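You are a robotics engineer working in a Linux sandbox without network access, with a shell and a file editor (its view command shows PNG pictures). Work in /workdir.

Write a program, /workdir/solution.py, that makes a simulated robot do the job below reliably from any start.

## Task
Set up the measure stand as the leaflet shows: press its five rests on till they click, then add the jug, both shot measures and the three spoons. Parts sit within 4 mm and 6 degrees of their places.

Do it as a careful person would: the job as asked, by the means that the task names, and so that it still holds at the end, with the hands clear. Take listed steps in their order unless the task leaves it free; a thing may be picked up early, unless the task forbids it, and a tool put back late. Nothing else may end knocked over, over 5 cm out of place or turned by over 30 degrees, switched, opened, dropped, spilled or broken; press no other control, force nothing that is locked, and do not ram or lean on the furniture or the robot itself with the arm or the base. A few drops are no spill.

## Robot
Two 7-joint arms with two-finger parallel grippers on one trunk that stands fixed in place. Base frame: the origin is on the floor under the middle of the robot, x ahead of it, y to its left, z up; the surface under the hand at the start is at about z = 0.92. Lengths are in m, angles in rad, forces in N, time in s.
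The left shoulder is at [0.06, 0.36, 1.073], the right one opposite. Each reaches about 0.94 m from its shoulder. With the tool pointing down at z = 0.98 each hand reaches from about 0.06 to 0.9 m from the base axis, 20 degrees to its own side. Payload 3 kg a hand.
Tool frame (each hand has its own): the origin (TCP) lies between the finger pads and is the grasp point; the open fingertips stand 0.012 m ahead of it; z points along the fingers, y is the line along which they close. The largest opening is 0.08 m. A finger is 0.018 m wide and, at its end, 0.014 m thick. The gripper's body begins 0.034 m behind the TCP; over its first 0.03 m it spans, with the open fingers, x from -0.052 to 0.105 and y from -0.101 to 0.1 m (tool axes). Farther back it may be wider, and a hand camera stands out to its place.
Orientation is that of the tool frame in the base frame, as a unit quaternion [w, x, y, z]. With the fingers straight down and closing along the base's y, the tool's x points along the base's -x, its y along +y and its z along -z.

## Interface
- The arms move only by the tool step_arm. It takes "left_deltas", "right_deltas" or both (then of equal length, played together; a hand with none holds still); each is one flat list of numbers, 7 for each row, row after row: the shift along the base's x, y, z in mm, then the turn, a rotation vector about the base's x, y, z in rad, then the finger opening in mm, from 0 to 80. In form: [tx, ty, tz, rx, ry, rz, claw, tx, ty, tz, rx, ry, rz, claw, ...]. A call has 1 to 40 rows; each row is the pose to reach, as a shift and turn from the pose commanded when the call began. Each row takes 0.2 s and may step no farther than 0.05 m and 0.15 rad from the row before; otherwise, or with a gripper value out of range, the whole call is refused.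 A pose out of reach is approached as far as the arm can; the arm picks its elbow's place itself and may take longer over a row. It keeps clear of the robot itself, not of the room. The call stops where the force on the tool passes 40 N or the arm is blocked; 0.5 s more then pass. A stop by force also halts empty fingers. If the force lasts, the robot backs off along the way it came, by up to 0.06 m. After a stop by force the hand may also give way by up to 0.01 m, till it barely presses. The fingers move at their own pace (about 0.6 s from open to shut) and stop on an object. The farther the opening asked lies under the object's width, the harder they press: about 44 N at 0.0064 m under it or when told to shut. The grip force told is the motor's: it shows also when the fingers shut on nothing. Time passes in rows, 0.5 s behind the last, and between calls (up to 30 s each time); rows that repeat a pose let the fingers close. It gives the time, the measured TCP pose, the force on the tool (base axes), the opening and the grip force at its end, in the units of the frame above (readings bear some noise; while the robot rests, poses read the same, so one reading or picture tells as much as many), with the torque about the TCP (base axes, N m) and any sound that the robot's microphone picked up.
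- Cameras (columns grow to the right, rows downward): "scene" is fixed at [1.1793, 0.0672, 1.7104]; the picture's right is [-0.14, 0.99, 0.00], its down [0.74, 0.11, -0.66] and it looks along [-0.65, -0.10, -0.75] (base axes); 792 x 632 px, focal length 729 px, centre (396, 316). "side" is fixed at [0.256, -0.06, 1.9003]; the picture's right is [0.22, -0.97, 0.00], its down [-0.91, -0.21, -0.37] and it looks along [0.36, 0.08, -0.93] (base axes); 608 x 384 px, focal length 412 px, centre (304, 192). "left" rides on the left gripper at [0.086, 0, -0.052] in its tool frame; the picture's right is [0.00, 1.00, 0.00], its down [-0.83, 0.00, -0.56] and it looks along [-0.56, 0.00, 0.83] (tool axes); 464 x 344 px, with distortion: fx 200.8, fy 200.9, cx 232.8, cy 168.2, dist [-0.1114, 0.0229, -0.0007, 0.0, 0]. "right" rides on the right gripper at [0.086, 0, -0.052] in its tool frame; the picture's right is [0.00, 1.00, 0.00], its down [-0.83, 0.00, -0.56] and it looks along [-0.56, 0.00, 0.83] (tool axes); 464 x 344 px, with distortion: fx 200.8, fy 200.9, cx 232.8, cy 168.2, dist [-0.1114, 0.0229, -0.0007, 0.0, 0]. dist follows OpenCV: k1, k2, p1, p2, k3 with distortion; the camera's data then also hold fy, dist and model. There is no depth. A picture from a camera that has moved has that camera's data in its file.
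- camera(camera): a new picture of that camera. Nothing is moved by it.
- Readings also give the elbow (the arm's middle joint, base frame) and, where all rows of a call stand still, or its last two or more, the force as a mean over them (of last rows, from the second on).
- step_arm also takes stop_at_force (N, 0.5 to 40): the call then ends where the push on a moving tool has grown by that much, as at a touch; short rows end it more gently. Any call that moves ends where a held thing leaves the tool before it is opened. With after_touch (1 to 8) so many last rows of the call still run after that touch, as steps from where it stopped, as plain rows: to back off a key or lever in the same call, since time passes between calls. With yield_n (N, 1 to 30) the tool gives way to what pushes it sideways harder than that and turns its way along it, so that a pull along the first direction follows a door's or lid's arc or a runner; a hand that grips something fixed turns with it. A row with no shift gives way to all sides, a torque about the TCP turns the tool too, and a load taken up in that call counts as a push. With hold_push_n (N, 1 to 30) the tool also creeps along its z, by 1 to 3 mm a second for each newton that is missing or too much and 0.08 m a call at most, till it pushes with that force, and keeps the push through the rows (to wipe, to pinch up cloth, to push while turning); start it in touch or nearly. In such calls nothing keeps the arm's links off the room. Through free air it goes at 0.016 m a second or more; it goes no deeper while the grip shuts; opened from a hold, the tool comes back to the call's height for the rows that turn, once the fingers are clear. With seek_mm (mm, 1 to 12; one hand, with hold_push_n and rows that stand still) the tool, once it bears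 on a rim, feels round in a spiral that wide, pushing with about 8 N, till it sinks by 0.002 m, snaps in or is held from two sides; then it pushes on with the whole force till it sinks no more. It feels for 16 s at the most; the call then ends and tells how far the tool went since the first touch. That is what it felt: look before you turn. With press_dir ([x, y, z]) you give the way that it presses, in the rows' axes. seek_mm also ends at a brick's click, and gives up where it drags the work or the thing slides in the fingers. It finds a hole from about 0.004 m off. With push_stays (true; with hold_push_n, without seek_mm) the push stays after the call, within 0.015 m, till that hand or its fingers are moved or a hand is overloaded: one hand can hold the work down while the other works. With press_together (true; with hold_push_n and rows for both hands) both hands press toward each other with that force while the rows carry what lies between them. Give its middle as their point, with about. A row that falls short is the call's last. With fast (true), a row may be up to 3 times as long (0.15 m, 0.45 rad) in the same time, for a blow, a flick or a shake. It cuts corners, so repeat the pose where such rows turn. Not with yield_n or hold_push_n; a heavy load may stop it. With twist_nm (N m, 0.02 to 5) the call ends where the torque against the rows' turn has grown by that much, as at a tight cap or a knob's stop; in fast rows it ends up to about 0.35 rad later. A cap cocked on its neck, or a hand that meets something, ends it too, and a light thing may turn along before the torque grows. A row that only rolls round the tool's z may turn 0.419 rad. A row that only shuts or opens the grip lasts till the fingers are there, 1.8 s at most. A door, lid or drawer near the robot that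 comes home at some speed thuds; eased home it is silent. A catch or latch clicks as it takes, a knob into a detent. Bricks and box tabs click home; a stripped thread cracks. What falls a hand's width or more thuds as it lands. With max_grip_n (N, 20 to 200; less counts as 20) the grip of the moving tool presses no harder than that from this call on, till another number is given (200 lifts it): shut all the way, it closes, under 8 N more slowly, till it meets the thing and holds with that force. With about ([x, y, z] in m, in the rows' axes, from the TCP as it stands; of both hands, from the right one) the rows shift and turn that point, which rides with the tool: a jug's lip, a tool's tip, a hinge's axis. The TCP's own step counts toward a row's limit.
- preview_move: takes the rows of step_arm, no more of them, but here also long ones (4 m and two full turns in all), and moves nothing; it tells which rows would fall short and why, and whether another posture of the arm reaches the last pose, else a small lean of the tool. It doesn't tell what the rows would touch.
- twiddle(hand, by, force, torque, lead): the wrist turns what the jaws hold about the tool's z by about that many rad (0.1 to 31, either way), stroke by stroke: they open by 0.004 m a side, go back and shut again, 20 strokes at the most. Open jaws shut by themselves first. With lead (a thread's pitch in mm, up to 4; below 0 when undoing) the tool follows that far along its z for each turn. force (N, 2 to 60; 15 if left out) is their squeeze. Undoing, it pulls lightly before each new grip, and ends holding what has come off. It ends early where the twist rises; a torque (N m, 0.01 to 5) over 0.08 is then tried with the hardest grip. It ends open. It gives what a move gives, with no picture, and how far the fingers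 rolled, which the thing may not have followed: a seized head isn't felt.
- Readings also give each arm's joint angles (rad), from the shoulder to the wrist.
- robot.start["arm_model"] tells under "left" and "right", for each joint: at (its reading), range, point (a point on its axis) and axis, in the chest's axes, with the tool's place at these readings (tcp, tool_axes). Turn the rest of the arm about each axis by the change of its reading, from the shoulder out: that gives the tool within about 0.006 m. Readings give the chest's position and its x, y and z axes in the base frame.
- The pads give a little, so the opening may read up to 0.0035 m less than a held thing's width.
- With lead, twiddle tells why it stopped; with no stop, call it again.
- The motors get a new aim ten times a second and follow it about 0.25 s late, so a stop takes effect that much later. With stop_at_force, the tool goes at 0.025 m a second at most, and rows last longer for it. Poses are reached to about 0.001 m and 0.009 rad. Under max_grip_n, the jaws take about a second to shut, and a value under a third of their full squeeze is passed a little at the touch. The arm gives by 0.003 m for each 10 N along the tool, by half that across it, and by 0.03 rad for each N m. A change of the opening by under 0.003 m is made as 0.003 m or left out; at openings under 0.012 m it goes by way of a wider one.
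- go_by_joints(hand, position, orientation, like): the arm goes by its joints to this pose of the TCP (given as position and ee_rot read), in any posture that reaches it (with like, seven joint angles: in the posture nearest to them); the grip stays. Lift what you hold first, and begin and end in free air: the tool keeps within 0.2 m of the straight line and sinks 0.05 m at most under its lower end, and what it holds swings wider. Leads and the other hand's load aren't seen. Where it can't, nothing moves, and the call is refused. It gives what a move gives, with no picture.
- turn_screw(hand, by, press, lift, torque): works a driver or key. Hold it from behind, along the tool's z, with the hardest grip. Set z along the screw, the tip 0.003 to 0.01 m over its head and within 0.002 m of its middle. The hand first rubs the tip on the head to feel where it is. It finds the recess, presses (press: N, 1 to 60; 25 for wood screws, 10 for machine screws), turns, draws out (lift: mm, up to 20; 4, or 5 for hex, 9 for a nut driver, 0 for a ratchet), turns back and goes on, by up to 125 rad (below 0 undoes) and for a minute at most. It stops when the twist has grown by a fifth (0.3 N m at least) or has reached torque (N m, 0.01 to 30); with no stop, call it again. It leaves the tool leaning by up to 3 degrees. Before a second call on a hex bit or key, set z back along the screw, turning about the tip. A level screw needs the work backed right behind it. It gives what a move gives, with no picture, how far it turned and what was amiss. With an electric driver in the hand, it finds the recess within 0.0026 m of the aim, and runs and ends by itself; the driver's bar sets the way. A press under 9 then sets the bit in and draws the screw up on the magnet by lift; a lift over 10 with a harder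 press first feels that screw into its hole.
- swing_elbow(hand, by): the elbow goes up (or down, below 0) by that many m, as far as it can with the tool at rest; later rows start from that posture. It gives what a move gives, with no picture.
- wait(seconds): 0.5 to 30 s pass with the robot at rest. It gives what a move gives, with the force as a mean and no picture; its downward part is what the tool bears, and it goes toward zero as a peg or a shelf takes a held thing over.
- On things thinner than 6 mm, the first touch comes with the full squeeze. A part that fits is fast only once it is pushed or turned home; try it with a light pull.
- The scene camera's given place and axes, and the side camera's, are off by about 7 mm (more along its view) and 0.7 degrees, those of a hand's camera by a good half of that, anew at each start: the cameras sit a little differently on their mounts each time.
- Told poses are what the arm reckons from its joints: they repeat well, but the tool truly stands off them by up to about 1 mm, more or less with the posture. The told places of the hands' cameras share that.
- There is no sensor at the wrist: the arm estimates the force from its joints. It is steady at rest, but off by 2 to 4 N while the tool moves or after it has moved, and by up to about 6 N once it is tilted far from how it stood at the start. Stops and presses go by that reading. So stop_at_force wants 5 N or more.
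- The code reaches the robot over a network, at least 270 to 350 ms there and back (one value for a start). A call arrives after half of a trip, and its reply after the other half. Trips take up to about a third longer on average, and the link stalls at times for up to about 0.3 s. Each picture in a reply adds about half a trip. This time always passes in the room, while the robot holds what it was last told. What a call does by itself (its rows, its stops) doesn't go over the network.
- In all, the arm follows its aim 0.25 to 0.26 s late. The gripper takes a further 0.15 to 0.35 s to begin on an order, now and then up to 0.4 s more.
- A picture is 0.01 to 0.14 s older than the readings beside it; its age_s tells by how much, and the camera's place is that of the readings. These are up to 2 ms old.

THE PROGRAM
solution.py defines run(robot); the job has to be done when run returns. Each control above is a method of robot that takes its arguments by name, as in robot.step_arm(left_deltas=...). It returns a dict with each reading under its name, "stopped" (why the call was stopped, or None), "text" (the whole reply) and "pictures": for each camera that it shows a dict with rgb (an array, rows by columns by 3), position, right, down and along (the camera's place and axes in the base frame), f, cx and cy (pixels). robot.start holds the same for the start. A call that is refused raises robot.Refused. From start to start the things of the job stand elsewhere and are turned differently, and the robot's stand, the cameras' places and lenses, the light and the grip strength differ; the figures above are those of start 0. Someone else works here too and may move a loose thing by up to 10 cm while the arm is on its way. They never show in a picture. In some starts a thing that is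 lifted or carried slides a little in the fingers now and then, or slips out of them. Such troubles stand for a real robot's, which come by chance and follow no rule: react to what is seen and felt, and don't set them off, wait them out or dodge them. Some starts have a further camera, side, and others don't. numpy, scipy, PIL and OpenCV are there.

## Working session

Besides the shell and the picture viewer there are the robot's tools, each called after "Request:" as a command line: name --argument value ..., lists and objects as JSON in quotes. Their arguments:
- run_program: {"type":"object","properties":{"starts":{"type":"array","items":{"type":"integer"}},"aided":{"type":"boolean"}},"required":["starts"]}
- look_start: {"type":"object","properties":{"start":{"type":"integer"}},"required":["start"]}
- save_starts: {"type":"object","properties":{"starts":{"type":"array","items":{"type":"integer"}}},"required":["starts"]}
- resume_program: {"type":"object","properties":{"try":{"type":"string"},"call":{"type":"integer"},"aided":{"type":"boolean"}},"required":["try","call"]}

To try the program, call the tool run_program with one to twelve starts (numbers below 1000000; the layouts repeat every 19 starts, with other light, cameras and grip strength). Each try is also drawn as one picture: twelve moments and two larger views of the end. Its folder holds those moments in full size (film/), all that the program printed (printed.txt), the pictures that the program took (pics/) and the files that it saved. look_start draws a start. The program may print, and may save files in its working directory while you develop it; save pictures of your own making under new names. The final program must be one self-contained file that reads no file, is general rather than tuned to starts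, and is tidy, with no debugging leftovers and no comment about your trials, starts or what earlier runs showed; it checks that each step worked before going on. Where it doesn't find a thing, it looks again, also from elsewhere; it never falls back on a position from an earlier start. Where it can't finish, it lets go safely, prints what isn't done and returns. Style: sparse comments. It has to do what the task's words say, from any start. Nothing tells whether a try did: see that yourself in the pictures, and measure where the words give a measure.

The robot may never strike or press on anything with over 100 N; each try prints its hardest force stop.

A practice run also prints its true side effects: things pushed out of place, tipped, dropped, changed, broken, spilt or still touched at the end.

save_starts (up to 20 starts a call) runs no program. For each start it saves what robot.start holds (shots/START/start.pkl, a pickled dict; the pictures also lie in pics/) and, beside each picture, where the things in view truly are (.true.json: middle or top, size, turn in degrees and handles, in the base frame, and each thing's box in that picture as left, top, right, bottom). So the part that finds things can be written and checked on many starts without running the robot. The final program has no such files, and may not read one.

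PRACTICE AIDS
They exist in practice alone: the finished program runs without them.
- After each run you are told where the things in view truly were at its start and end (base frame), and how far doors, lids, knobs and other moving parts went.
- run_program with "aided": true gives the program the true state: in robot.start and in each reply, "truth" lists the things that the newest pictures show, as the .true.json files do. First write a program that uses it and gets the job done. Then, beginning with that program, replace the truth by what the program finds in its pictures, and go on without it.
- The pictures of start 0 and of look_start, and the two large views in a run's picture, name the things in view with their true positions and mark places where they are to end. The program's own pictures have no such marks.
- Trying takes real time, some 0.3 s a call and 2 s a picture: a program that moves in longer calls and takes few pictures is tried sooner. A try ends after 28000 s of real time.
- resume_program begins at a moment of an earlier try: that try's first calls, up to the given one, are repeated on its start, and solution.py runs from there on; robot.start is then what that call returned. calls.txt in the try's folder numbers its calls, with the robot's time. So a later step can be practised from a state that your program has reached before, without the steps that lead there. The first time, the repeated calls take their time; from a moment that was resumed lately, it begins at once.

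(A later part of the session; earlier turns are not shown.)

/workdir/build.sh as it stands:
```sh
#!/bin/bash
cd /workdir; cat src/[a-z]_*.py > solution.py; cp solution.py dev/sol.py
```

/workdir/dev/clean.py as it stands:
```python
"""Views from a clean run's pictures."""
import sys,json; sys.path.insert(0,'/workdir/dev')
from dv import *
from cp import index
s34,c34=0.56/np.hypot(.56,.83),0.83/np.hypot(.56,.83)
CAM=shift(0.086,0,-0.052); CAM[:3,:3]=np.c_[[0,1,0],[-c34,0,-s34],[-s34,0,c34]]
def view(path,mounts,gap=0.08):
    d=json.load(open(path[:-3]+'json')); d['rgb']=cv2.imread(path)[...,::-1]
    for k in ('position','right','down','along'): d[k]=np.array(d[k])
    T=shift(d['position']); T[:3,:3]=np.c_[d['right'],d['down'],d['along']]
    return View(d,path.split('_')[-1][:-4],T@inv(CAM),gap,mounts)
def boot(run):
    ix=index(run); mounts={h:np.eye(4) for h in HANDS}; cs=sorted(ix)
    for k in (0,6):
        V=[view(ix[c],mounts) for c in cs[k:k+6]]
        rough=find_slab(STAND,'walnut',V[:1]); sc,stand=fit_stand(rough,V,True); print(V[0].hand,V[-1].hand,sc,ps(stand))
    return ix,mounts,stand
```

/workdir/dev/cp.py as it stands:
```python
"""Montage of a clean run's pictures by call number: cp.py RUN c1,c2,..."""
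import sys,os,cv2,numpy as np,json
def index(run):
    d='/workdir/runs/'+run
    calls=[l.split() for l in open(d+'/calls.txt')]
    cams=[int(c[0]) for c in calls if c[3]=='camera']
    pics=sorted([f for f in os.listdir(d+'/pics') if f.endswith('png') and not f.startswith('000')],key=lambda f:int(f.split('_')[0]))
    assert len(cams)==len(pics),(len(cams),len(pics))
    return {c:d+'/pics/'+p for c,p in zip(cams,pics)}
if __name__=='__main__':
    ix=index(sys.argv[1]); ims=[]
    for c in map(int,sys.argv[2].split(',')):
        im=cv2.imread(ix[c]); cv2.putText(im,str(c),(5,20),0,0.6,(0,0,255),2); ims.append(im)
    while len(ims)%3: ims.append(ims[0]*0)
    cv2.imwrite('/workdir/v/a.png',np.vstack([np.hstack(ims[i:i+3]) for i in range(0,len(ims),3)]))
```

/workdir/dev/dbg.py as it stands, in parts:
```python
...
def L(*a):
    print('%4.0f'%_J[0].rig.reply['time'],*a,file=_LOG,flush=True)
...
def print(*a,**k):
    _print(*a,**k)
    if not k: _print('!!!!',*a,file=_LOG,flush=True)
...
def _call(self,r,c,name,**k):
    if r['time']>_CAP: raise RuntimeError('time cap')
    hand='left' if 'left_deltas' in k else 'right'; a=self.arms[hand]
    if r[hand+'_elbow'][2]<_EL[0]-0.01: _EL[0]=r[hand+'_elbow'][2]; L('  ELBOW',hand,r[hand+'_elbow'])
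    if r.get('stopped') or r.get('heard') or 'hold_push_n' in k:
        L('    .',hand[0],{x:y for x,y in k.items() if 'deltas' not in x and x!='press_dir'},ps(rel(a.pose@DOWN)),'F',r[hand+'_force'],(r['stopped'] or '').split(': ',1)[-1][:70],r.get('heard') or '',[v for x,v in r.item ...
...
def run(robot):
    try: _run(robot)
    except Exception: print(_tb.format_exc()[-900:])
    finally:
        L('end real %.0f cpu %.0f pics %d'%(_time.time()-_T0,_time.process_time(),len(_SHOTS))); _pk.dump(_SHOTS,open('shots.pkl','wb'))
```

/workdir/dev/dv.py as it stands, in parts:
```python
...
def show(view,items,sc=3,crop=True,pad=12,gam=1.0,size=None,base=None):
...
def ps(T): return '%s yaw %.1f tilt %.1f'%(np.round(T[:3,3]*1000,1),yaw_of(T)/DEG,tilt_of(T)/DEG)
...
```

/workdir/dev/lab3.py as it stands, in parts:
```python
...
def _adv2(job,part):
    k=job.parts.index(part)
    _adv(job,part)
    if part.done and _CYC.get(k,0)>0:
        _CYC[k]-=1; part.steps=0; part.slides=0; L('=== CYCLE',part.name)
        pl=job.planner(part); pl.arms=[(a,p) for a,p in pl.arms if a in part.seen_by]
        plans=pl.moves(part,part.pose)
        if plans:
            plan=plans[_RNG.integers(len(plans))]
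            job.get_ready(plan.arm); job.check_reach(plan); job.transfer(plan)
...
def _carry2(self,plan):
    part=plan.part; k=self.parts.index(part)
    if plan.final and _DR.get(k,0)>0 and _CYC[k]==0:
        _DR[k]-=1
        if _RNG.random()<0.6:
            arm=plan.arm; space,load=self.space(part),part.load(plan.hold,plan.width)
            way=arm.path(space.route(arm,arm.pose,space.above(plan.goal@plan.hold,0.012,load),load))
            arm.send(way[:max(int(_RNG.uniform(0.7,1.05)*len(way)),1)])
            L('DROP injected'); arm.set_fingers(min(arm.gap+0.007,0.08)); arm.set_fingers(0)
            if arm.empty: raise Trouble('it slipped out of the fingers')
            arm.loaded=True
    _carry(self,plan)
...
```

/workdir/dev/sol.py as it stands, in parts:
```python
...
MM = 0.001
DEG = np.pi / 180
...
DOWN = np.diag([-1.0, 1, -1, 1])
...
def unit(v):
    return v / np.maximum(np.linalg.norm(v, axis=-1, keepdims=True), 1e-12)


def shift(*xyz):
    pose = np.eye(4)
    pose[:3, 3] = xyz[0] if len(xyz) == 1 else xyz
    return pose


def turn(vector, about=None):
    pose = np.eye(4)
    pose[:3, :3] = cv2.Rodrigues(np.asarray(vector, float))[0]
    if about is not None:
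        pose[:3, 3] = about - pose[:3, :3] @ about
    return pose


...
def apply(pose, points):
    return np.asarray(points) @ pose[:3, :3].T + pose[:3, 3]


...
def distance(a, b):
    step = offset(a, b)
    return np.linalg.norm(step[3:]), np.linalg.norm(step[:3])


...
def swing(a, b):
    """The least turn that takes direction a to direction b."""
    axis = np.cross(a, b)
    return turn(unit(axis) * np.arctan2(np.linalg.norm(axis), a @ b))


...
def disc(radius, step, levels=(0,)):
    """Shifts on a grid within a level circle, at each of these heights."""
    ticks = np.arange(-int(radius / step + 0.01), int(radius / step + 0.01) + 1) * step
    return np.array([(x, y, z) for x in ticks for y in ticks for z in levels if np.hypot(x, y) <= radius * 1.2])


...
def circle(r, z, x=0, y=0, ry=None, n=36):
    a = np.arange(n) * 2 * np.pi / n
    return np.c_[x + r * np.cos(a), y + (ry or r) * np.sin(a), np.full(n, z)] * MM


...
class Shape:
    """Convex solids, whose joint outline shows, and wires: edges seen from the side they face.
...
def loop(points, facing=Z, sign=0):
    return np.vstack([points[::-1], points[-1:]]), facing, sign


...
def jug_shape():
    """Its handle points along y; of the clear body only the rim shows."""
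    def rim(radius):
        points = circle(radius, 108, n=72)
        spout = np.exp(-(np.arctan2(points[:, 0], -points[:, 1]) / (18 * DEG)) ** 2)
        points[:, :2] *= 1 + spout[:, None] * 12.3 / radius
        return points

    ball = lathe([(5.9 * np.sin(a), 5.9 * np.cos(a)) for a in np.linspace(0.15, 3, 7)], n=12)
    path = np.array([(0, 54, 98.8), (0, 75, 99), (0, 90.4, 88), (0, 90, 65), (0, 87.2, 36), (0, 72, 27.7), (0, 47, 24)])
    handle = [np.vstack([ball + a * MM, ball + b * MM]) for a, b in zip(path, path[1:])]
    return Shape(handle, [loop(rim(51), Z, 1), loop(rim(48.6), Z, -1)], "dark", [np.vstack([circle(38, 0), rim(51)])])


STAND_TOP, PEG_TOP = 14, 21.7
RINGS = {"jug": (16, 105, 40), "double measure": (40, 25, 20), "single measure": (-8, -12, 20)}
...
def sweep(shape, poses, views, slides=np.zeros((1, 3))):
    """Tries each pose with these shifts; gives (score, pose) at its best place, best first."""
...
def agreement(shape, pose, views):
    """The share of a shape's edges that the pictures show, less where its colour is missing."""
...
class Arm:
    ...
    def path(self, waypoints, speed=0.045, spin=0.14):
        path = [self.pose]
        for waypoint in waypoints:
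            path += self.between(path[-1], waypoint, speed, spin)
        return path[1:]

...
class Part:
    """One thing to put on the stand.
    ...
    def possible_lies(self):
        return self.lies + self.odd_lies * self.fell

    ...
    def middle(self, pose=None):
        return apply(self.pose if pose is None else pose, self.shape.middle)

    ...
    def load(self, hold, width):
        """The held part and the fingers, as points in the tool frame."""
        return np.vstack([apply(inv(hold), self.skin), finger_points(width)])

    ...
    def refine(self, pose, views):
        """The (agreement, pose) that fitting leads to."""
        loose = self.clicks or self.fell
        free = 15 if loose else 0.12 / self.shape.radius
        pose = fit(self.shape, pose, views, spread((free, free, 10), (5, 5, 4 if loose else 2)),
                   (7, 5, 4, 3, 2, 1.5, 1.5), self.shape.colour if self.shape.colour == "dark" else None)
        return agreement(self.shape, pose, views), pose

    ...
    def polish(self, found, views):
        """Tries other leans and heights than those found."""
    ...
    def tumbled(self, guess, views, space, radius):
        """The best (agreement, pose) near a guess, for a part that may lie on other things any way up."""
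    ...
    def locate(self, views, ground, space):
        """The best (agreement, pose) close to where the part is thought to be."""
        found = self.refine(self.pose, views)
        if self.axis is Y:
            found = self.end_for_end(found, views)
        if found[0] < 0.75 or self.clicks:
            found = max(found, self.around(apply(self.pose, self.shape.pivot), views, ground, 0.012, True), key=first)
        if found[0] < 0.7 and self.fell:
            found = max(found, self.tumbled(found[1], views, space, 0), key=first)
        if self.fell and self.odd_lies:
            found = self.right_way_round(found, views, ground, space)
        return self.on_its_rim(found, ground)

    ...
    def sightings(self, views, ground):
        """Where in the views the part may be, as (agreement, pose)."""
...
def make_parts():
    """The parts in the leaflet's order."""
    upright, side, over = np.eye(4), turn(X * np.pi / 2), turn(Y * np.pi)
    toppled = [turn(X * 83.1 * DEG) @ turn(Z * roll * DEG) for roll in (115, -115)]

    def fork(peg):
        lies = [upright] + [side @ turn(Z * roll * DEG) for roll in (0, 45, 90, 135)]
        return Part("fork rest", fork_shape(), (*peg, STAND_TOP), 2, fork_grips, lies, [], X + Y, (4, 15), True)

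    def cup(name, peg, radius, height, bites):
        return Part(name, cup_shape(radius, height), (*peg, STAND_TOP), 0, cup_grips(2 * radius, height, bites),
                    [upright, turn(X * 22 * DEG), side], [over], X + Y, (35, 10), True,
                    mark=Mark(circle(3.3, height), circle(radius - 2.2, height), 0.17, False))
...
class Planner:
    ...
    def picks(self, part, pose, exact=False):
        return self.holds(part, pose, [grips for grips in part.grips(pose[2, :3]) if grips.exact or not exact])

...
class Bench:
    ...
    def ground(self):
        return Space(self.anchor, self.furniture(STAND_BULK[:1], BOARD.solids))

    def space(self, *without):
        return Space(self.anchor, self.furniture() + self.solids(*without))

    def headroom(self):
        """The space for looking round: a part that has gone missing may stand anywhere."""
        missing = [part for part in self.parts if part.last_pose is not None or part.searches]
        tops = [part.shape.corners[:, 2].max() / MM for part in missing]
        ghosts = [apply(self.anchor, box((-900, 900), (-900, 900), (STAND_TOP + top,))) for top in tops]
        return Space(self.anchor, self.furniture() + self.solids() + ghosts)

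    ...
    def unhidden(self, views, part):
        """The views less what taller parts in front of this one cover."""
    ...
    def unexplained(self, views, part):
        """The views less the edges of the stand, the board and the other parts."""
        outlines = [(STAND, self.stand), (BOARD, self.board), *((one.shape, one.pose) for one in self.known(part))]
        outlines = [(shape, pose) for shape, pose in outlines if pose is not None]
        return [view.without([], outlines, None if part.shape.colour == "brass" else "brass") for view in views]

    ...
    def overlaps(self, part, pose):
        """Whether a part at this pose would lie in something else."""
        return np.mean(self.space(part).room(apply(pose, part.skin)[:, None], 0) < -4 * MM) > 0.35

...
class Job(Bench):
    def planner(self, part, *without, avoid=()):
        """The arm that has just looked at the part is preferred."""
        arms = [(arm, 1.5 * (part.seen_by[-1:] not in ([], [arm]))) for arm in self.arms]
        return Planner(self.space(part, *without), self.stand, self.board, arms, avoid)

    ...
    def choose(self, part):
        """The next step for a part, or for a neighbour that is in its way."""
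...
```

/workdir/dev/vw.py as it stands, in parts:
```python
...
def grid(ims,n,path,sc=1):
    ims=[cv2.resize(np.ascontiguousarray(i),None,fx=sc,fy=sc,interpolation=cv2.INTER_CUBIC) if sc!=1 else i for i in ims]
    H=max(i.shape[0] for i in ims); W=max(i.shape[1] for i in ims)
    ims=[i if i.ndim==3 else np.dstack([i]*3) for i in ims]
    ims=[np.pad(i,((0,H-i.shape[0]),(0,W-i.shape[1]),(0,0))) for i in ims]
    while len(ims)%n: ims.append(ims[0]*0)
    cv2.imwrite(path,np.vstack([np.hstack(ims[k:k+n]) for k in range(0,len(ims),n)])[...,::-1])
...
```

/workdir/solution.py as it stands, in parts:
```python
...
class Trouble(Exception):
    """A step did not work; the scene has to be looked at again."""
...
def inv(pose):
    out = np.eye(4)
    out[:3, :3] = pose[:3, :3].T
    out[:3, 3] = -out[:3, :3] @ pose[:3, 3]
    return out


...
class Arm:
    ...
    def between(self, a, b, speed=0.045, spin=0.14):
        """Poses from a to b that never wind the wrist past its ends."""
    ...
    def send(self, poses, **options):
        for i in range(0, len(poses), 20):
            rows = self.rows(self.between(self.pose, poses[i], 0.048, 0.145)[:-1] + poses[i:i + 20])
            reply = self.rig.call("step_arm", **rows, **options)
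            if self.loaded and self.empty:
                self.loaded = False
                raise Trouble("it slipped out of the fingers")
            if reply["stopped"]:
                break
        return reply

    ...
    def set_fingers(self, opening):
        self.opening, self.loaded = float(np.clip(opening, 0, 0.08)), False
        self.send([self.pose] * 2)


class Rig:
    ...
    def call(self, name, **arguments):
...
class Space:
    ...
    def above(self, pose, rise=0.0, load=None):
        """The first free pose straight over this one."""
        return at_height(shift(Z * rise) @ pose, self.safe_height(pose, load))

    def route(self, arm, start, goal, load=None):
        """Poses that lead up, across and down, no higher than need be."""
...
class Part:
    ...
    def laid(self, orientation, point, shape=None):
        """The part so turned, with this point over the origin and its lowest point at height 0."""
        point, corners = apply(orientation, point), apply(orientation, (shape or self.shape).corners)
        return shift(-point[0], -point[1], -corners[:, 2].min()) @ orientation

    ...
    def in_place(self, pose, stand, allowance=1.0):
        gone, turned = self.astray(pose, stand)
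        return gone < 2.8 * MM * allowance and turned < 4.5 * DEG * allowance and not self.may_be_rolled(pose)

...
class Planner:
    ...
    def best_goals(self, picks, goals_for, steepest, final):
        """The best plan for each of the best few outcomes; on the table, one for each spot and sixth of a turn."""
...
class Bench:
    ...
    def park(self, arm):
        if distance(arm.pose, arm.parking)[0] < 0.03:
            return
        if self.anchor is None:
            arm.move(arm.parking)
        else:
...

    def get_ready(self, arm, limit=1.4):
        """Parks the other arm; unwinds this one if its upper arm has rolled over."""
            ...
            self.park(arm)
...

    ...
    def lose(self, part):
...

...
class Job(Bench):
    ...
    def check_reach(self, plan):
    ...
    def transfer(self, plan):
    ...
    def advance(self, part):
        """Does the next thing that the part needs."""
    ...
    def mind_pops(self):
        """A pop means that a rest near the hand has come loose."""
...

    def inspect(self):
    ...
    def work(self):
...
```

View /workdir/v/a.png

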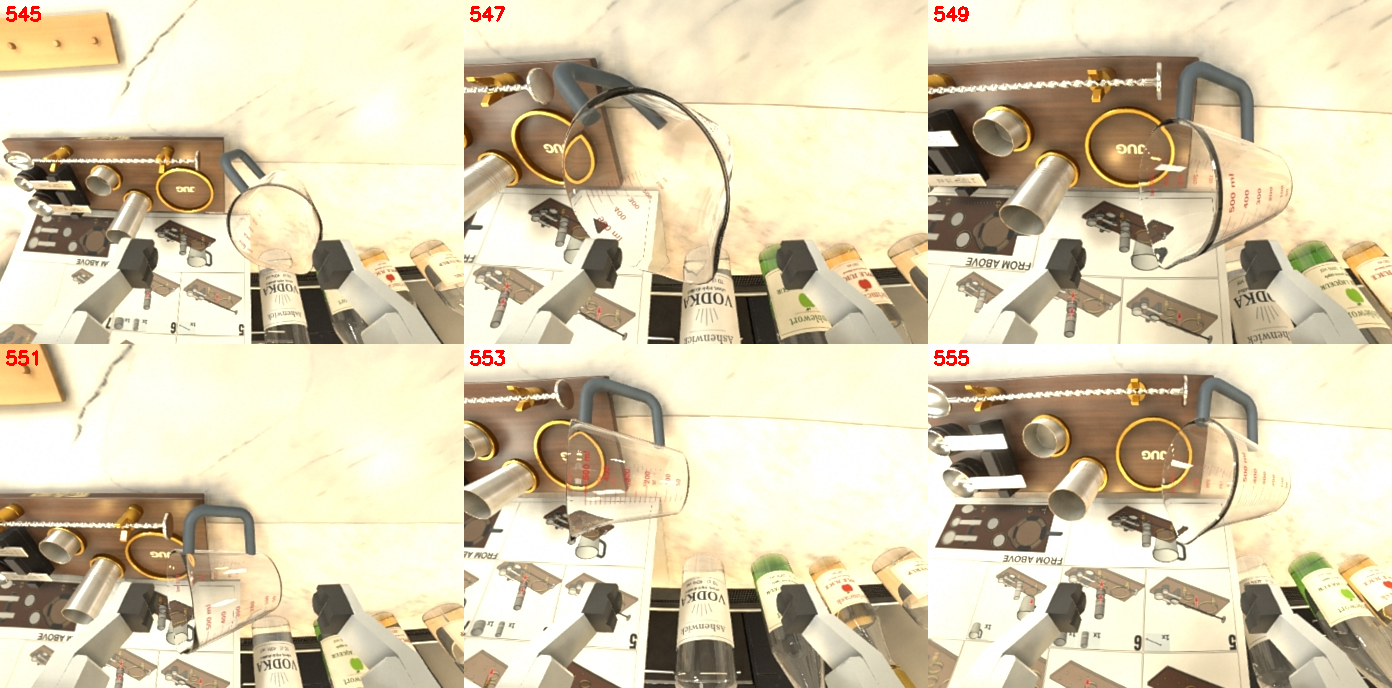

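```bash
cd /workdir && export OMP_NUM_THREADS=1
cat > /tmp/j4.py <<'E'
import sys; sys.path.insert(0,'/workdir/dev')
from clean import *
import pickle,time
ix,mounts,stand,stand2=pickle.load(open('/tmp/j1.pkl','rb'))
V={c:view(ix[c],mounts) for c in ix if 545<c<600}
parts=make_parts(); jug=parts[-1]; jug.fell=True
views=[V[c] for c in (549,551,553,555,557,571)]
res=[]
for roll in (-20,0,20):
  for tilt in (75,85):
    p=turn(X*tilt*DEG)@turn(Z*(90+roll)*DEG)
    p=shift(np.array([.641,.041,.963])-apply(p,[0,0.0165,.054]))@p
    P=sweep(jug.shape,[turn(Z*a*DEG,jug.middle(p))@p for a in range(-15,16,5)],views[2:5],disc(.024,.004,(-.008,-.004,0,.004,.008,.012)))
    r=jug.refine(P[0][1],views); res.append(r); print(roll,tilt,'%.2f'%r[0],ps(r[1]),jug.middle(r[1]).round(3))
sc,pose=jug.polish(max(res,key=first),views); print(sc,ps(pose),pose[:3,:3].round(2),jug.middle(pose))
pickle.dump(pose,open('/tmp/j4.pkl','wb'))
print([round(agreement(jug.shape,pose,[v]),2) for v in views])
grid([show(v,[(jug.shape,pose)],size=(460,380),pad=30) for v in views],3,'/workdir/v/a.png',1)
E
python3 /tmp/j4.py
```

```text
-20 75 0.22 [675.5  83.8 942.2] yaw 62.6 tilt 75.4 [0.651 0.037 0.96 ]
-20 85 0.17 [654.4 103.6 957.4] yaw 75.0 tilt 85.2 [0.644 0.049 0.968]
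0 75 0.32 [682.3  84.1 936.9] yaw 83.0 tilt 72.3 [0.657 0.036 0.952]
0 85 0.30 [682.2  86.2 945.9] yaw 81.2 tilt 83.4 [0.657 0.036 0.952]
20 75 0.46 [678.8  87.  949. ] yaw 99.6 tilt 75.7 [0.653 0.037 0.957]
20 85 0.34 [671.1  95.7 949.1] yaw 107.3 tilt 83.7 [0.656 0.041 0.95 ]
0.6702210318812706 [679.6  87.1 952.3] yaw 103.0 tilt 65.4 [[-0.38 -0.88 -0.28]
 [ 0.5   0.06 -0.86]
 [ 0.78 -0.47  0.42]] [0.64974708 0.0414971  0.96697545]
[np.float64(0.66), np.float64(0.66), np.float64(0.59), np.float64(0.61), np.float64(0.69), np.float64(0.68)]
```

View /workdir/v/a.png

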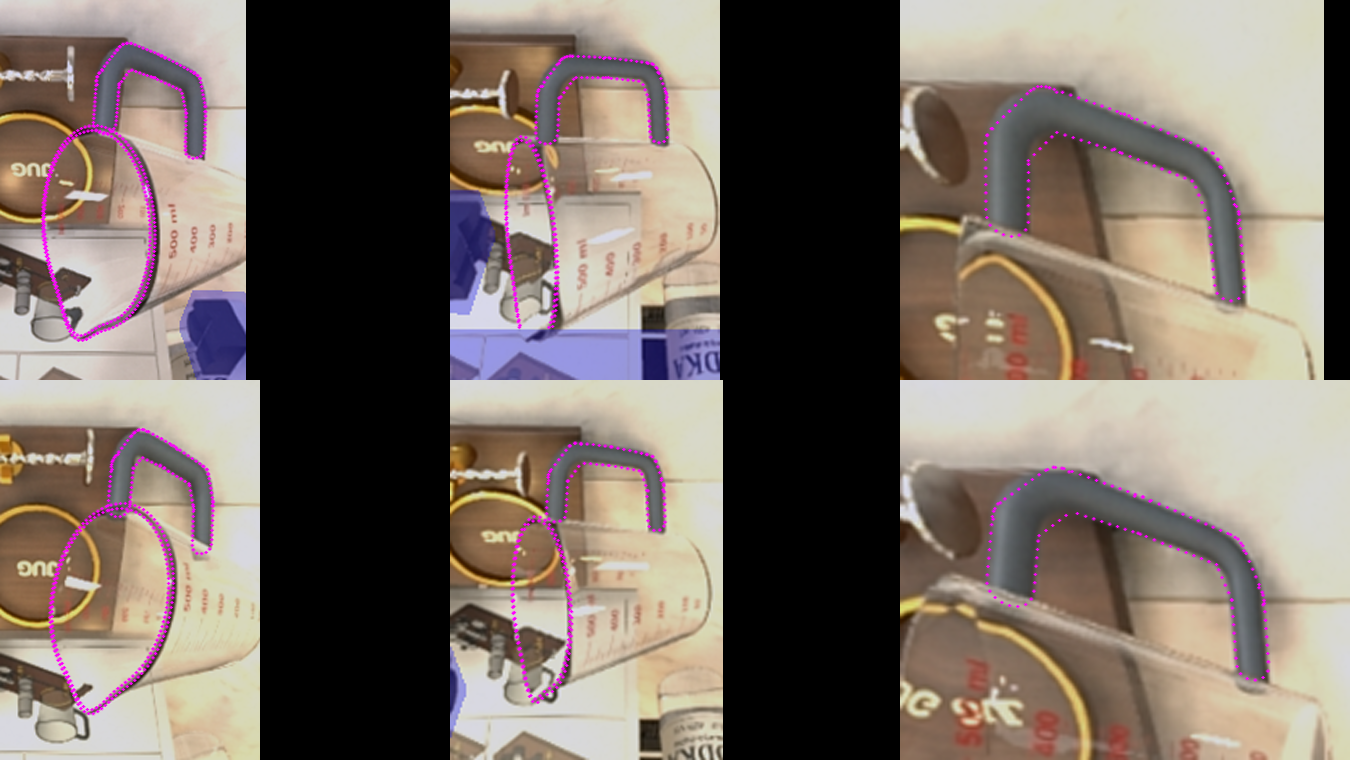

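```bash
cd /workdir && export OMP_NUM_THREADS=1 && cat dev/t_perch.py; cat > /tmp/j5.py <<'E'
import sys; sys.path.insert(0,'/workdir/dev')
from clean import *
import pickle,time
ix,mounts,stand,stand2=pickle.load(open('/tmp/j1.pkl','rb'))
lying=pickle.load(open('/tmp/j4.pkl','rb'))
leaning=shift(.658,.1064,.9354)@swing(Z,unit(np.array([-.33,-.31,.89])))@turn(Z*134.9*DEG)
class R:
    Refused=Exception
    start={'chest position':np.array([0,0,1.073]),'chest axes':np.eye(3),'arm_model':{'left':{'point':[[0.06,0.36,0.0]]},'right':{'point':[[0.06,-0.36,0.0]]}}}
j=Job(R); j.stand=stand2; j.anchor=stand; j.board=shift(.452,-.254,.92)
for p in j.parts[:-1]: p.pose=stand2@p.place; p.done=True
jug=j.parts[-1]; jug.fell=True
for pose in (leaning,lying):
    jug.pose=pose; t=time.time()
    pl=j.planner(jug); picks=pl.picks(jug,pose)
    print(len(picks),[(round(p.cost,1),p.arm.hand,round(p.width*1000,1),ps(pose@p.hold@DOWN)) for p in picks[:4]])
    plan=j.choose(jug)
    print(plan.part.name,plan.arm.hand,plan.cost,plan.width,plan.final,ps(plan.part.pose@plan.hold@DOWN),'->',plan.goal is not None and ps(plan.goal@plan.hold@DOWN),ps(plan.outcome),time.time()-t)
E
python3 /tmp/j5.py; awk '$1>620 && $1<700' runs/026_start142/calls.txt | awk '{printf "%s:%s ", $1,substr($4,1,3)}'
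```

```text
from t_tum import *
for run,k,idx in eval(sys.argv[1]):
    V=views(run,idx); j=restore(V[0].s); part=j.parts[k]; part.fell=True
    t=[t for s in V for t in s.s['truth'] if t['name']==TN[part.name]][0]
    sc,pose=part.locate(j.unhidden(V,part),j.ground(),j.space(part)); part.pose=pose
    print(run,part.name,'%.2f'%sc,np.round((part.middle()-t['centre'])*1000),'tilt %.0f/%d'%(tilt_of(pose)/DEG,t['tilt']),'roll %.2f'%pose[2,0])
    for p in j.parts[:5]: p.pose,p.done=j.stand@p.place,True
    for _ in range(4):
        t0=time.time()
        try: pl=j.choose(part)
        except Trouble as e: print(e); break
        print('    ',desc(pl),ps(inv(j.stand)@pl.outcome),'%.0fs'%(time.time()-t0))
        if pl.final: break
        pl.part.pose=pl.outcome
526 [(np.float64(0.6), 'right', 2.5, '[ 667.3   58.9 1032.9] yaw 70.8 tilt 6.4'), (np.float64(0.7), 'right', 2.5, '[ 667.4   59.1 1032.3] yaw 71.2 tilt 11.6'), (np.float64(0.7), 'right', 2.5, '[ 667.5   59.2 1032.1] yaw 71.3 tilt 13.3'), (np.float64(0.8), 'right', 2.5, '[ 657.9   43.  1023.9] yaw 47.4 tilt 7.1')]
jug right 2.2688342636135057 0.0025 True [ 623.8   33.6 1005.2] yaw 174.5 tilt 32.2 -> [ 622.4   -5.7 1030.1] yaw 38.5 tilt 6.5 [651.  -41.5 934.1] yaw -0.0 tilt 0.0 0.21764540672302246
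58 [(np.float64(2.3), 'left', 2.5, '[ 672.6   14.6 1032.3] yaw -44.3 tilt 55.2'), (np.float64(2.4), 'right', 2.5, '[ 673.    16.1 1031.4] yaw 142.9 tilt 59.3'), (np.float64(2.4), 'left', 2.5, '[ 672.4   14.1 1032.6] yaw -48.4 tilt 53.8'), (np.float64(2.4), 'right', 2.5, '[ 672.6   14.6 1032.3] yaw 135.7 tilt 55.2')]
jug right 2.6505740217543634 0.0025 False [ 673.    16.1 1031.4] yaw 142.9 tilt 59.3 -> [ 497.3  210.2 1023. ] yaw 141.5 tilt 1.5 [471.2 177.3 920. ] yaw 103.0 tilt 0.0 0.48562145233154297
621:cam 622:ste 623:cam 624:ste 625:cam 626:ste 627:cam 628:ste 629:cam 630:ste 631:cam 632:pre 633:pre 634:ste 635:cam 636:ste 637:ste 638:ste 639:cam 640:ste 641:cam 642:ste 643:cam 644:pre 645:pre 646:ste 647:cam 648:ste 649:ste 650:ste 651:ste 652:ste 653:ste 654:cam 655:ste 656:cam 657:ste 658:cam 659:ste 660:ste 661:ste 662:ste 663:cam 664:ste 665:cam 666:ste 667:cam 668:pre 669:pre 670:ste 671:cam 672:ste 673:ste 674:ste 675:ste 676:ste 677:ste 678:ste 679:ste 680:ste 681:ste 682:cam 683:ste 684:cam 685:ste 686:cam 687:pre 688:ste 689:cam 690:ste 691:ste 692:ste 693:ste 694:ste 695:ste 696:ste 697:ste 698:ste 699:ste 
```

```bash
cd /workdir && export OMP_NUM_THREADS=1 && cat > /tmp/j6.py <<'E'
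import sys; sys.path.insert(0,'/workdir/dev')
from clean import *
import pickle,time
ix,mounts,stand,stand2=pickle.load(open('/tmp/j1.pkl','rb'))
lying=pickle.load(open('/tmp/j4.pkl','rb'))
calls=[l.split() for l in open('/workdir/runs/026_start142/calls.txt')]
hov=[]
for i,c in enumerate(calls):
    if i>520 and c[3]=='camera' and any(x[3]=='preview_move' for x in calls[i-6:i]) : hov.append(int(c[0]))
print(hov)
jug=make_parts()[-1]
V=[view(ix[c],mounts,.03) for c in hov]
for c,v in zip(hov,V): print(c,v.hand,ps(v.tool@DOWN),'%.2f'%agreement(jug.shape,lying,[v]))
grid([show(v,[(jug.shape,lying)],sc=.8,crop=False) for v in V[:12]],3,'/workdir/v/a.png',1)
E
python3 /tmp/j6.py
```

```text
[635, 639, 647, 671, 689, 836, 849, 853, 861, 875, 910, 1075, 1231, 1249, 1269, 1439, 1611, 1914, 1940]
635 left [ 650.5   55.8 1082.6] yaw -93.5 tilt 38.2 0.43
639 left [ 615.2   75.7 1118.9] yaw 0.3 tilt 0.7 0.66
647 left [ 649.8   56.6 1082.7] yaw -93.7 tilt 38.6 0.41
671 right [ 647.9   57.2 1082.4] yaw 84.6 tilt 42.8 0.59
689 left [ 623.3  -10.2 1073.6] yaw -90.0 tilt 0.6 0.55
836 left [ 649.7   55.8 1084.3] yaw -93.8 tilt 38.9 0.44
849 left [ 649.1   56.3 1084.4] yaw -93.0 tilt 38.6 0.43
853 left [ 614.4   75.1 1119.9] yaw 0.3 tilt 0.0 0.53
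861 left [ 648.2   55.  1084.5] yaw -93.4 tilt 39.2 0.38
875 left [ 622.1   -8.6 1075. ] yaw -89.9 tilt 0.3 0.38
910 right [ 646.1   57.8 1087.3] yaw 85.4 tilt 43.3 0.53
1075 right [ 646.1   57.5 1086.6] yaw 86.5 tilt 42.7 0.48
1231 right [ 646.2   58.  1085.3] yaw 86.8 tilt 42.9 0.46
1249 left [ 619.4   -6.1 1077.6] yaw -90.0 tilt 0.5 0.35
1269 left [ 621.5   -8.5 1075.4] yaw -89.7 tilt 0.0 0.35
1439 left [ 621.3   -9.6 1072.7] yaw -90.0 tilt 0.0 0.38
1611 left [ 621.4   -8.9 1077. ] yaw -89.9 tilt 0.0 0.33
1914 left [ 621.3   -9.9 1073. ] yaw -89.8 tilt 0.6 0.35
1940 left [ 621.4   -8.8 1076.3] yaw -89.9 tilt 0.7 0.34
```

View /workdir/v/a.png

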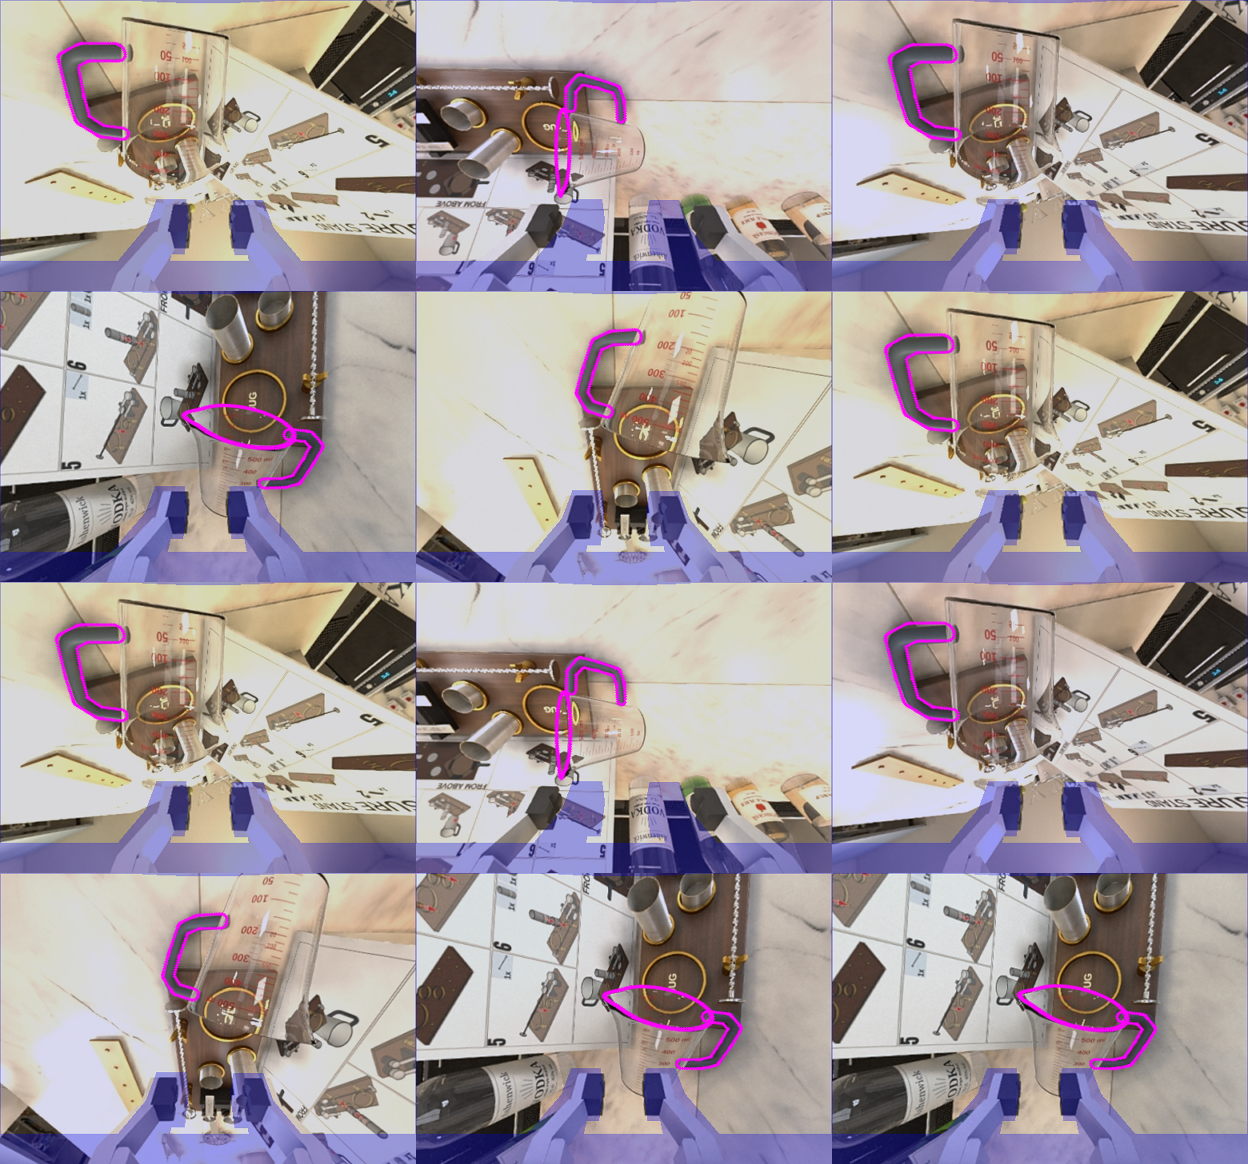

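```bash
cd /workdir && export OMP_NUM_THREADS=1 && cat > /tmp/j7.py <<'E'
import sys; sys.path.insert(0,'/workdir/dev')
from clean import *
import pickle,time
ix,mounts,stand,stand2=pickle.load(open('/tmp/j1.pkl','rb'))
lying=pickle.load(open('/tmp/j4.pkl','rb'))
leaning=shift(.658,.1064,.9354)@swing(Z,unit(np.array([-.33,-.31,.89])))@turn(Z*134.9*DEG)
class R:
    Refused=Exception
    start={'chest position':np.array([0,0,1.073]),'chest axes':np.eye(3),'arm_model':{'left':{'point':[[0.06,0.36,0.0]]},'right':{'point':[[0.06,-0.36,0.0]]}}}
j=Job(R); j.stand=stand2; j.anchor=stand; j.board=shift(.452,-.254,.92)
for p in j.parts[:-1]: p.pose=stand2@p.place; p.done=True
jug=j.parts[-1]; jug.fell=True
def err(p,t): return 'err %.0fmm %.0fdeg'%(np.linalg.norm(jug.middle(p)-jug.middle(t))*1000,distance(p,t)[1]/DEG)
for name,truth,sur,close in (('lean',leaning,(505,507,509,511),(529,531,533)),('lie',lying,(571,573,575,577),(579,581,583))):
    if name not in sys.argv: continue
    S=[view(ix[c],mounts) for c in sur]; C=[view(ix[c],mounts) for c in close]
    jug.pose=None; t=time.time()
    found=sorted(jug.sightings(j.unexplained(S,jug),j.ground()),key=first,reverse=True)
    print(name,'sightings %.0fs'%(time.time()-t))
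    for sc,p in found[:4]:
        jug.pose=p; t=time.time()
        s2,p2=jug.locate(j.unhidden(C,jug),j.ground(),j.space(jug))
        print('  %.2f'%sc,ps(p),err(p,truth),'overlaps' if j.overlaps(jug,p) else '','-> %.2f'%s2,ps(p2),err(p2,truth),'overlaps' if j.overlaps(jug,p2) else '','%.0fs'%(time.time()-t),flush=True)
    jug.pose=truth; s2,p2=jug.locate(j.unhidden(C,jug),j.ground(),j.space(jug)); print('  from truth %.2f'%s2,err(p2,truth),j.overlaps(jug,p2))
E
(python3 /tmp/j7.py lean > /tmp/o1 2>&1 & python3 /tmp/j7.py lie > /tmp/o2 2>&1; wait); cat /tmp/o1 /tmp/o2
```

```text
lean sightings 14s
  0.36 [ 482.8 -207.8  962.2] yaw -151.1 tilt 80.3 err 316mm 111deg  -> 0.41 [ 495.7 -188.9  970.1] yaw -165.0 tilt 83.5 err 304mm 105deg  7s
  0.33 [640.9 -83.3 976.4] yaw -78.6 tilt 78.1 err 121mm 168deg  -> 0.44 [640.9 -82.7 977.2] yaw -78.8 tilt 78.2 err 120mm 167deg  11s
  0.32 [634.6 104.3 955.2] yaw 147.3 tilt 79.0 err 39mm 74deg  -> 0.37 [618.6 -62.7 974.6] yaw -106.9 tilt 85.6 err 114mm 149deg  11s
  0.30 [633.   80.3 921.5] yaw -157.0 tilt 3.8 err 17mm 72deg  -> 0.67 [657.4 105.7 934.3] yaw 134.8 tilt 25.8 err 0mm 1deg  7s
  from truth 0.67 err 0mm 1deg False
lie sightings 13s
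  0.41 [681.7  80.8 964.5] yaw 100.0 tilt 76.2 err 7mm 11deg  -> 0.58 [549.8  -9.3 956.7] yaw -31.0 tilt 67.0 err 59mm 177deg  9s
  0.39 [675.2  91.8 971.1] yaw 107.4 tilt 77.5 err 8mm 13deg  -> 0.52 [551.1  -8.2 965. ] yaw -32.9 tilt 70.6 err 56mm 174deg  8s
  0.36 [635.7 -45.9 958.9] yaw 47.4 tilt 92.8 err 36mm 163deg  -> 0.48 [636.1 -50.7 958.9] yaw 51.7 tilt 97.0 err 42mm 167deg  7s
  0.33 [688.6  68.6 967.1] yaw 92.3 tilt 75.9 err 13mm 16deg  -> 0.56 [549.7  -8.2 959.4] yaw -32.3 tilt 67.7 err 58mm 176deg  9s
  from truth 0.67 err 1mm 1deg False
```

```bash
cd /workdir && export OMP_NUM_THREADS=1 && cp solution.py dev/final_026.py && cp -r src dev/src_026 && cat dev/ed.py && python3 - <<'E'
import re
def sub(f,a,b):
    s=open(f).read(); assert s.count(a)==1,(f,a,s.count(a)); open(f,'w').write(s.replace(a,b))
sub('src/b_shapes.py','''    return Shape(handle, [loop(rim(51), Z, 1), loop(rim(48.6), Z, -1)], "dark", [np.vstack([circle(38, 0), rim(51)])])
''','''    wires = [loop(rim(radius)[::way], Z * way, sign) for way in (1, -1) for radius, sign in ((51, 1), (48.6, -1))]
    return Shape(handle, wires, "dark", [np.vstack([circle(38, 0), rim(51)])])
''')
sub('src/b_shapes.py','of the clear body only the rim shows."""','of the clear body only the rim shows, from either side."""')
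sub('src/g_parts.py','''    toppled = [turn(X * 83.1 * DEG) @ turn(Z * roll * DEG) for roll in (115, -115)]
''','''    on_its_handle = turn(-X * 28 * DEG)
    toppled = [on_its_handle, *(turn(X * 83.1 * DEG) @ turn(Z * roll * DEG) for roll in (115, -115))]
''')
sub('src/g_parts.py','''            found = max(found, self.tumbled(found[1], views, space, 0), key=first)
''','''            found = max(self.polish(found, views), self.tumbled(found[1], views, space, 0), key=first)
''')
sub('src/i_bench.py','''        tops = [part.shape.corners[:, 2].max() / MM for part in missing]
''','''        tops = [max(apply(lie, part.shape.corners)[:, 2].max() for lie in part.possible_lies()) / MM for part in missing]
''')
E
cat src/[a-z]_*.py > dev/sol.py; (python3 /tmp/j7.py lean > /tmp/o1 2>&1 & python3 /tmp/j7.py lie > /tmp/o2 2>&1; wait); cat /tmp/o1 /tmp/o2; python3 /tmp/j6.py | tail -19 | head -8
```

```text
def _p(f): return '/workdir/'+(f if '.' in f else 'src/'+f+'.py')
def sub(f,a,b):
    f=_p(f); s=open(f).read(); assert s.count(a)==1,(f,a,s.count(a)); open(f,'w').write(s.replace(a,b))
def between(f,a,b,new):
    f=_p(f); s=open(f).read(); i=s.index(a); k=s.index(b,i) if b else len(s); open(f,'w').write(s[:i]+new+s[k:])
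lean sightings 19s
  0.63 [658.5 106.9 935.5] yaw 134.8 tilt 27.5 err 0mm 1deg  -> 0.68 [657.5 105.9 934.5] yaw 134.9 tilt 26.0 err 0mm 1deg  7s
  0.42 [ 578.5 -152.   937.6] yaw 177.1 tilt 30.4 err 278mm 43deg  -> 0.29 [ 576.6 -151.9  933.8] yaw 179.2 tilt 39.7 err 284mm 46deg  10s
  0.30 [603.  -50.1 955.3] yaw 13.0 tilt 78.9 err 86mm 147deg  -> 0.42 [646.6 -80.8 971.8] yaw -80.3 tilt 81.8 err 119mm 168deg  15s
  0.27 [638.5 -78.1 979.3] yaw -81.9 tilt 80.7 err 117mm 166deg  -> 0.42 [645.  -79.4 972.8] yaw -80.8 tilt 81.7 err 117mm 168deg  14s
  from truth 0.67 err 0mm 1deg False
lie sightings 19s
  0.37 [639.5 -74.3 978. ] yaw -84.8 tilt 84.1 err 74mm 176deg  -> 0.36 [609.7  -4.4 952.5] yaw -36.9 tilt 67.1 err 51mm 176deg  16s
  0.36 [548.7  -2.  968.8] yaw -34.0 tilt 83.8 err 58mm 166deg  -> 0.40 [559.  -19.2 966.2] yaw -21.1 tilt 81.0 err 55mm 174deg  10s
  0.35 [558.8 -13.8 973.3] yaw -25.9 tilt 84.3 err 53mm 169deg  -> 0.41 [560.7 -20.3 960.7] yaw -20.0 tilt 76.1 err 54mm 178deg  10s
  0.29 [635.3 -46.3 959.4] yaw 44.7 tilt 87.3 err 34mm 159deg  -> 0.38 [616.2   4.1 948.9] yaw -42.5 tilt 66.0 err 49mm 173deg  10s
  from truth 0.67 err 1mm 1deg False
635 left [ 650.5   55.8 1082.6] yaw -93.5 tilt 38.2 0.46
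639 left [ 615.2   75.7 1118.9] yaw 0.3 tilt 0.7 0.66
647 left [ 649.8   56.6 1082.7] yaw -93.7 tilt 38.6 0.46
671 right [ 647.9   57.2 1082.4] yaw 84.6 tilt 42.8 0.59
689 left [ 623.3  -10.2 1073.6] yaw -90.0 tilt 0.6 0.55
836 left [ 649.7   55.8 1084.3] yaw -93.8 tilt 38.9 0.47
849 left [ 649.1   56.3 1084.4] yaw -93.0 tilt 38.6 0.46
853 left [ 614.4   75.1 1119.9] yaw 0.3 tilt 0.0 0.53
```

```bash
cd /workdir && export OMP_NUM_THREADS=1 && python3 - <<'E'
import sys; sys.path.insert(0,'dev')
from ed import sub
sub('g_parts','''    on_its_handle = turn(-X * 28 * DEG)
    toppled = [on_its_handle, *(turn(X * 83.1 * DEG) @ turn(Z * roll * DEG) for roll in (115, -115))]
''','''    on_its_handle = turn(-X * 28 * DEG)
    toppled = [turn(X * tilt * DEG) @ turn(Z * roll * DEG) for tilt in (83, 69, 96) for roll in (117, -117)]
''')
sub('g_parts','''        Part("jug", jug_shape(), (*RINGS["jug"][:2], STAND_TOP), 1, jug_grips, [upright], toppled, X + Y + Z, (10, 0),
''','''        Part("jug", jug_shape(), (*RINGS["jug"][:2], STAND_TOP), 1, jug_grips,
             [upright], [on_its_handle, *toppled], X + Y + Z, (10, 0),
''')
E
cat src/[a-z]_*.py > dev/sol.py; cat > /tmp/j8.py <<'E'
exec(open('/tmp/j7.py').read().split("for name,truth")[0])
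C=j.unexplained([view(ix[c],mounts) for c in (579,581,583)],jug)
t=time.time(); sc,p=jug.tumbled(shift(.66,.07,.95),C,j.space(),0.05); print('rummage %.2f'%sc,ps(p),err(p,lying),time.time()-t)
E
(python3 /tmp/j8.py > /tmp/o1 2>&1 & python3 /tmp/j7.py lie > /tmp/o2 2>&1; wait); cat /tmp/o1 /tmp/o2
```

```text
rummage 0.67 [680.4  86.8 951.3] yaw 102.2 tilt 65.0 err 1mm 1deg 82.14992713928223
lie sightings 39s
  0.39 [625.  -45.4 981.7] yaw 31.6 tilt 97.5 err 36mm 171deg  -> 0.36 [617.1  39.2 956.9] yaw -69.2 tilt 62.9 err 27mm 154deg  13s
  0.37 [548.5  -0.  972.1] yaw -36.1 tilt 84.1 err 58mm 164deg  -> 0.66 [680.5  86.7 951.3] yaw 102.1 tilt 64.9 err 1mm 1deg  14s
  0.35 [558.6 -12.9 974.6] yaw -27.1 tilt 83.4 err 53mm 169deg  -> 0.38 [710.1  69.6 962.3] yaw -150.1 tilt 66.9 err 50mm 117deg  13s
  0.31 [653.8 -84.7 979.5] yaw -71.7 tilt 83.5 err 80mm 172deg  -> 0.36 [662.1 -91.5 997.3] yaw -74.3 tilt 95.4 err 93mm 173deg  24s
  from truth 0.67 err 1mm 1deg False
```

```bash
cd /workdir && cat dev/exp.sh && cat > dev/lab4.py <<'E'

_RNG=np.random.default_rng(int(_time.time()*1e6)%2**32); _CAP=2600; _ARM=[None]
_carry=Job.carry
def _carry2(self,plan):
    part=plan.part
    if _ARM[0] and plan.final and part.name=='jug':
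        mode,_ARM[0]=_ARM[0],None
        arm=plan.arm; space,load=self.space(part),part.load(plan.hold,plan.width)
        way=arm.path(space.route(arm,arm.pose,space.above(plan.goal@plan.hold,0.012,load),load))
        far=np.array([np.linalg.norm((w@inv(plan.hold)-plan.goal)[:2,3]) for w in way])
        k=int(np.argmin(np.abs(far-_RNG.uniform(0.05,0.2)))) if mode=='near' else int(_RNG.uniform(0.3,1)*len(way))
        k=max(k-1,1); n0=max(k-8,0)
        if n0: arm.send(way[:n0])
        poses=(way+[way[-1]]*4)[n0:k+4]; poses=arm.between(arm.pose,poses[0],.048,.145)[:-1]+poses
        rows=arm.rows(poses); flat=next(iter(rows.values()))
        for i in range(len(poses)-4,len(poses)): flat[7*i+6]=12.0
        L('DROP injected',mode); self.rig.call('step_arm',**rows); arm.opening=0.012; arm.set_fingers(0)
        if arm.empty: raise Trouble('it slipped out of the fingers')
        arm.loaded=True
    _carry(self,plan)
Job.carry=_carry2
def _finish(job):
    inspected=None
    for p in job.parts: p.steps=p.slides=0
    while True:
        part=next((p for p in job.parts if not p.done),None)
        if part is None and inspected==job.moves: return
        if part is None: inspected=job.moves; job.inspect(); continue
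        part.steps+=1
        if part.searches>3 or part.steps>60: raise Trouble('gave up on '+part.name)
        try: job.advance(part)
        except Trouble as t: print(f"The {part.name}: {t}")
        job.mind_pops()
        if part.done:
            for arm in job.arms: arm.shunned.clear()
            for o in job.parts: o.asides=0
def _away(job,lie):
    jug=job.parts[-1]
    for _ in range(6):
        spot=apply(job.stand,[_RNG.uniform(-.13,.03),_RNG.uniform(.33,.46),0]); y0=_RNG.uniform(0,6.3)
        goals=np.array([shift(spot)@turn(Z*(y0+a))@lie for a in np.arange(3)*.4])
        pl=job.planner(jug); plans=pl.best_goals(pl.picks(jug,jug.pose,True),lambda h:[(goals,goals,0)],70,False)
        for plan in plans[:1]:
            try:
                job.get_ready(plan.arm); job.check_reach(plan); job.transfer(plan); return True
            except Trouble as t:
                print('lab:',t)
                if jug.pose is None or not jug.done: return False
    return False
def run(robot):
    job=Job(robot); jug=job.parts[-1]
    try:
        _ARM[0]='near'; job.work(); print('job done at %.0f'%job.rig.reply['time'])
        for mode in ['topple','near','any','near','topple','near']:
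            if job.rig.reply['time']>_CAP-350: break
            t0=job.rig.reply['time']; L('=== CYCLE',mode)
            if mode=='topple':
                if _away(job,jug.laid(turn(Y*_RNG.choice([-52,52])*DEG),jug.shape.middle)): jug.fell=True; job.lose(jug)
            else:
                _away(job,np.eye(4)); _ARM[0]=mode
            jug.done=jug.done and jug.in_place(jug.pose,job.stand)
            _finish(job); print(mode,'recovered in %.0f'%(job.rig.reply['time']-t0))
        for arm in job.arms: job.park(arm)
    except Exception as e: print(repr(e),_tb.format_exc()[-500:] if 'time cap' not in str(e) else '')
    finally: L('end real %.0f cpu %.0f'%(_time.time()-_T0,_time.process_time())); _pk.dump(_SHOTS,open('shots.pkl','wb'))
E
dev/exp.sh dev/lab4.py && python3 -c "import ast;ast.parse(open('solution.py').read())"
```

```text
#!/bin/bash
cd /workdir; ./build.sh; cat dev/dbg.py $1 >> solution.py
```

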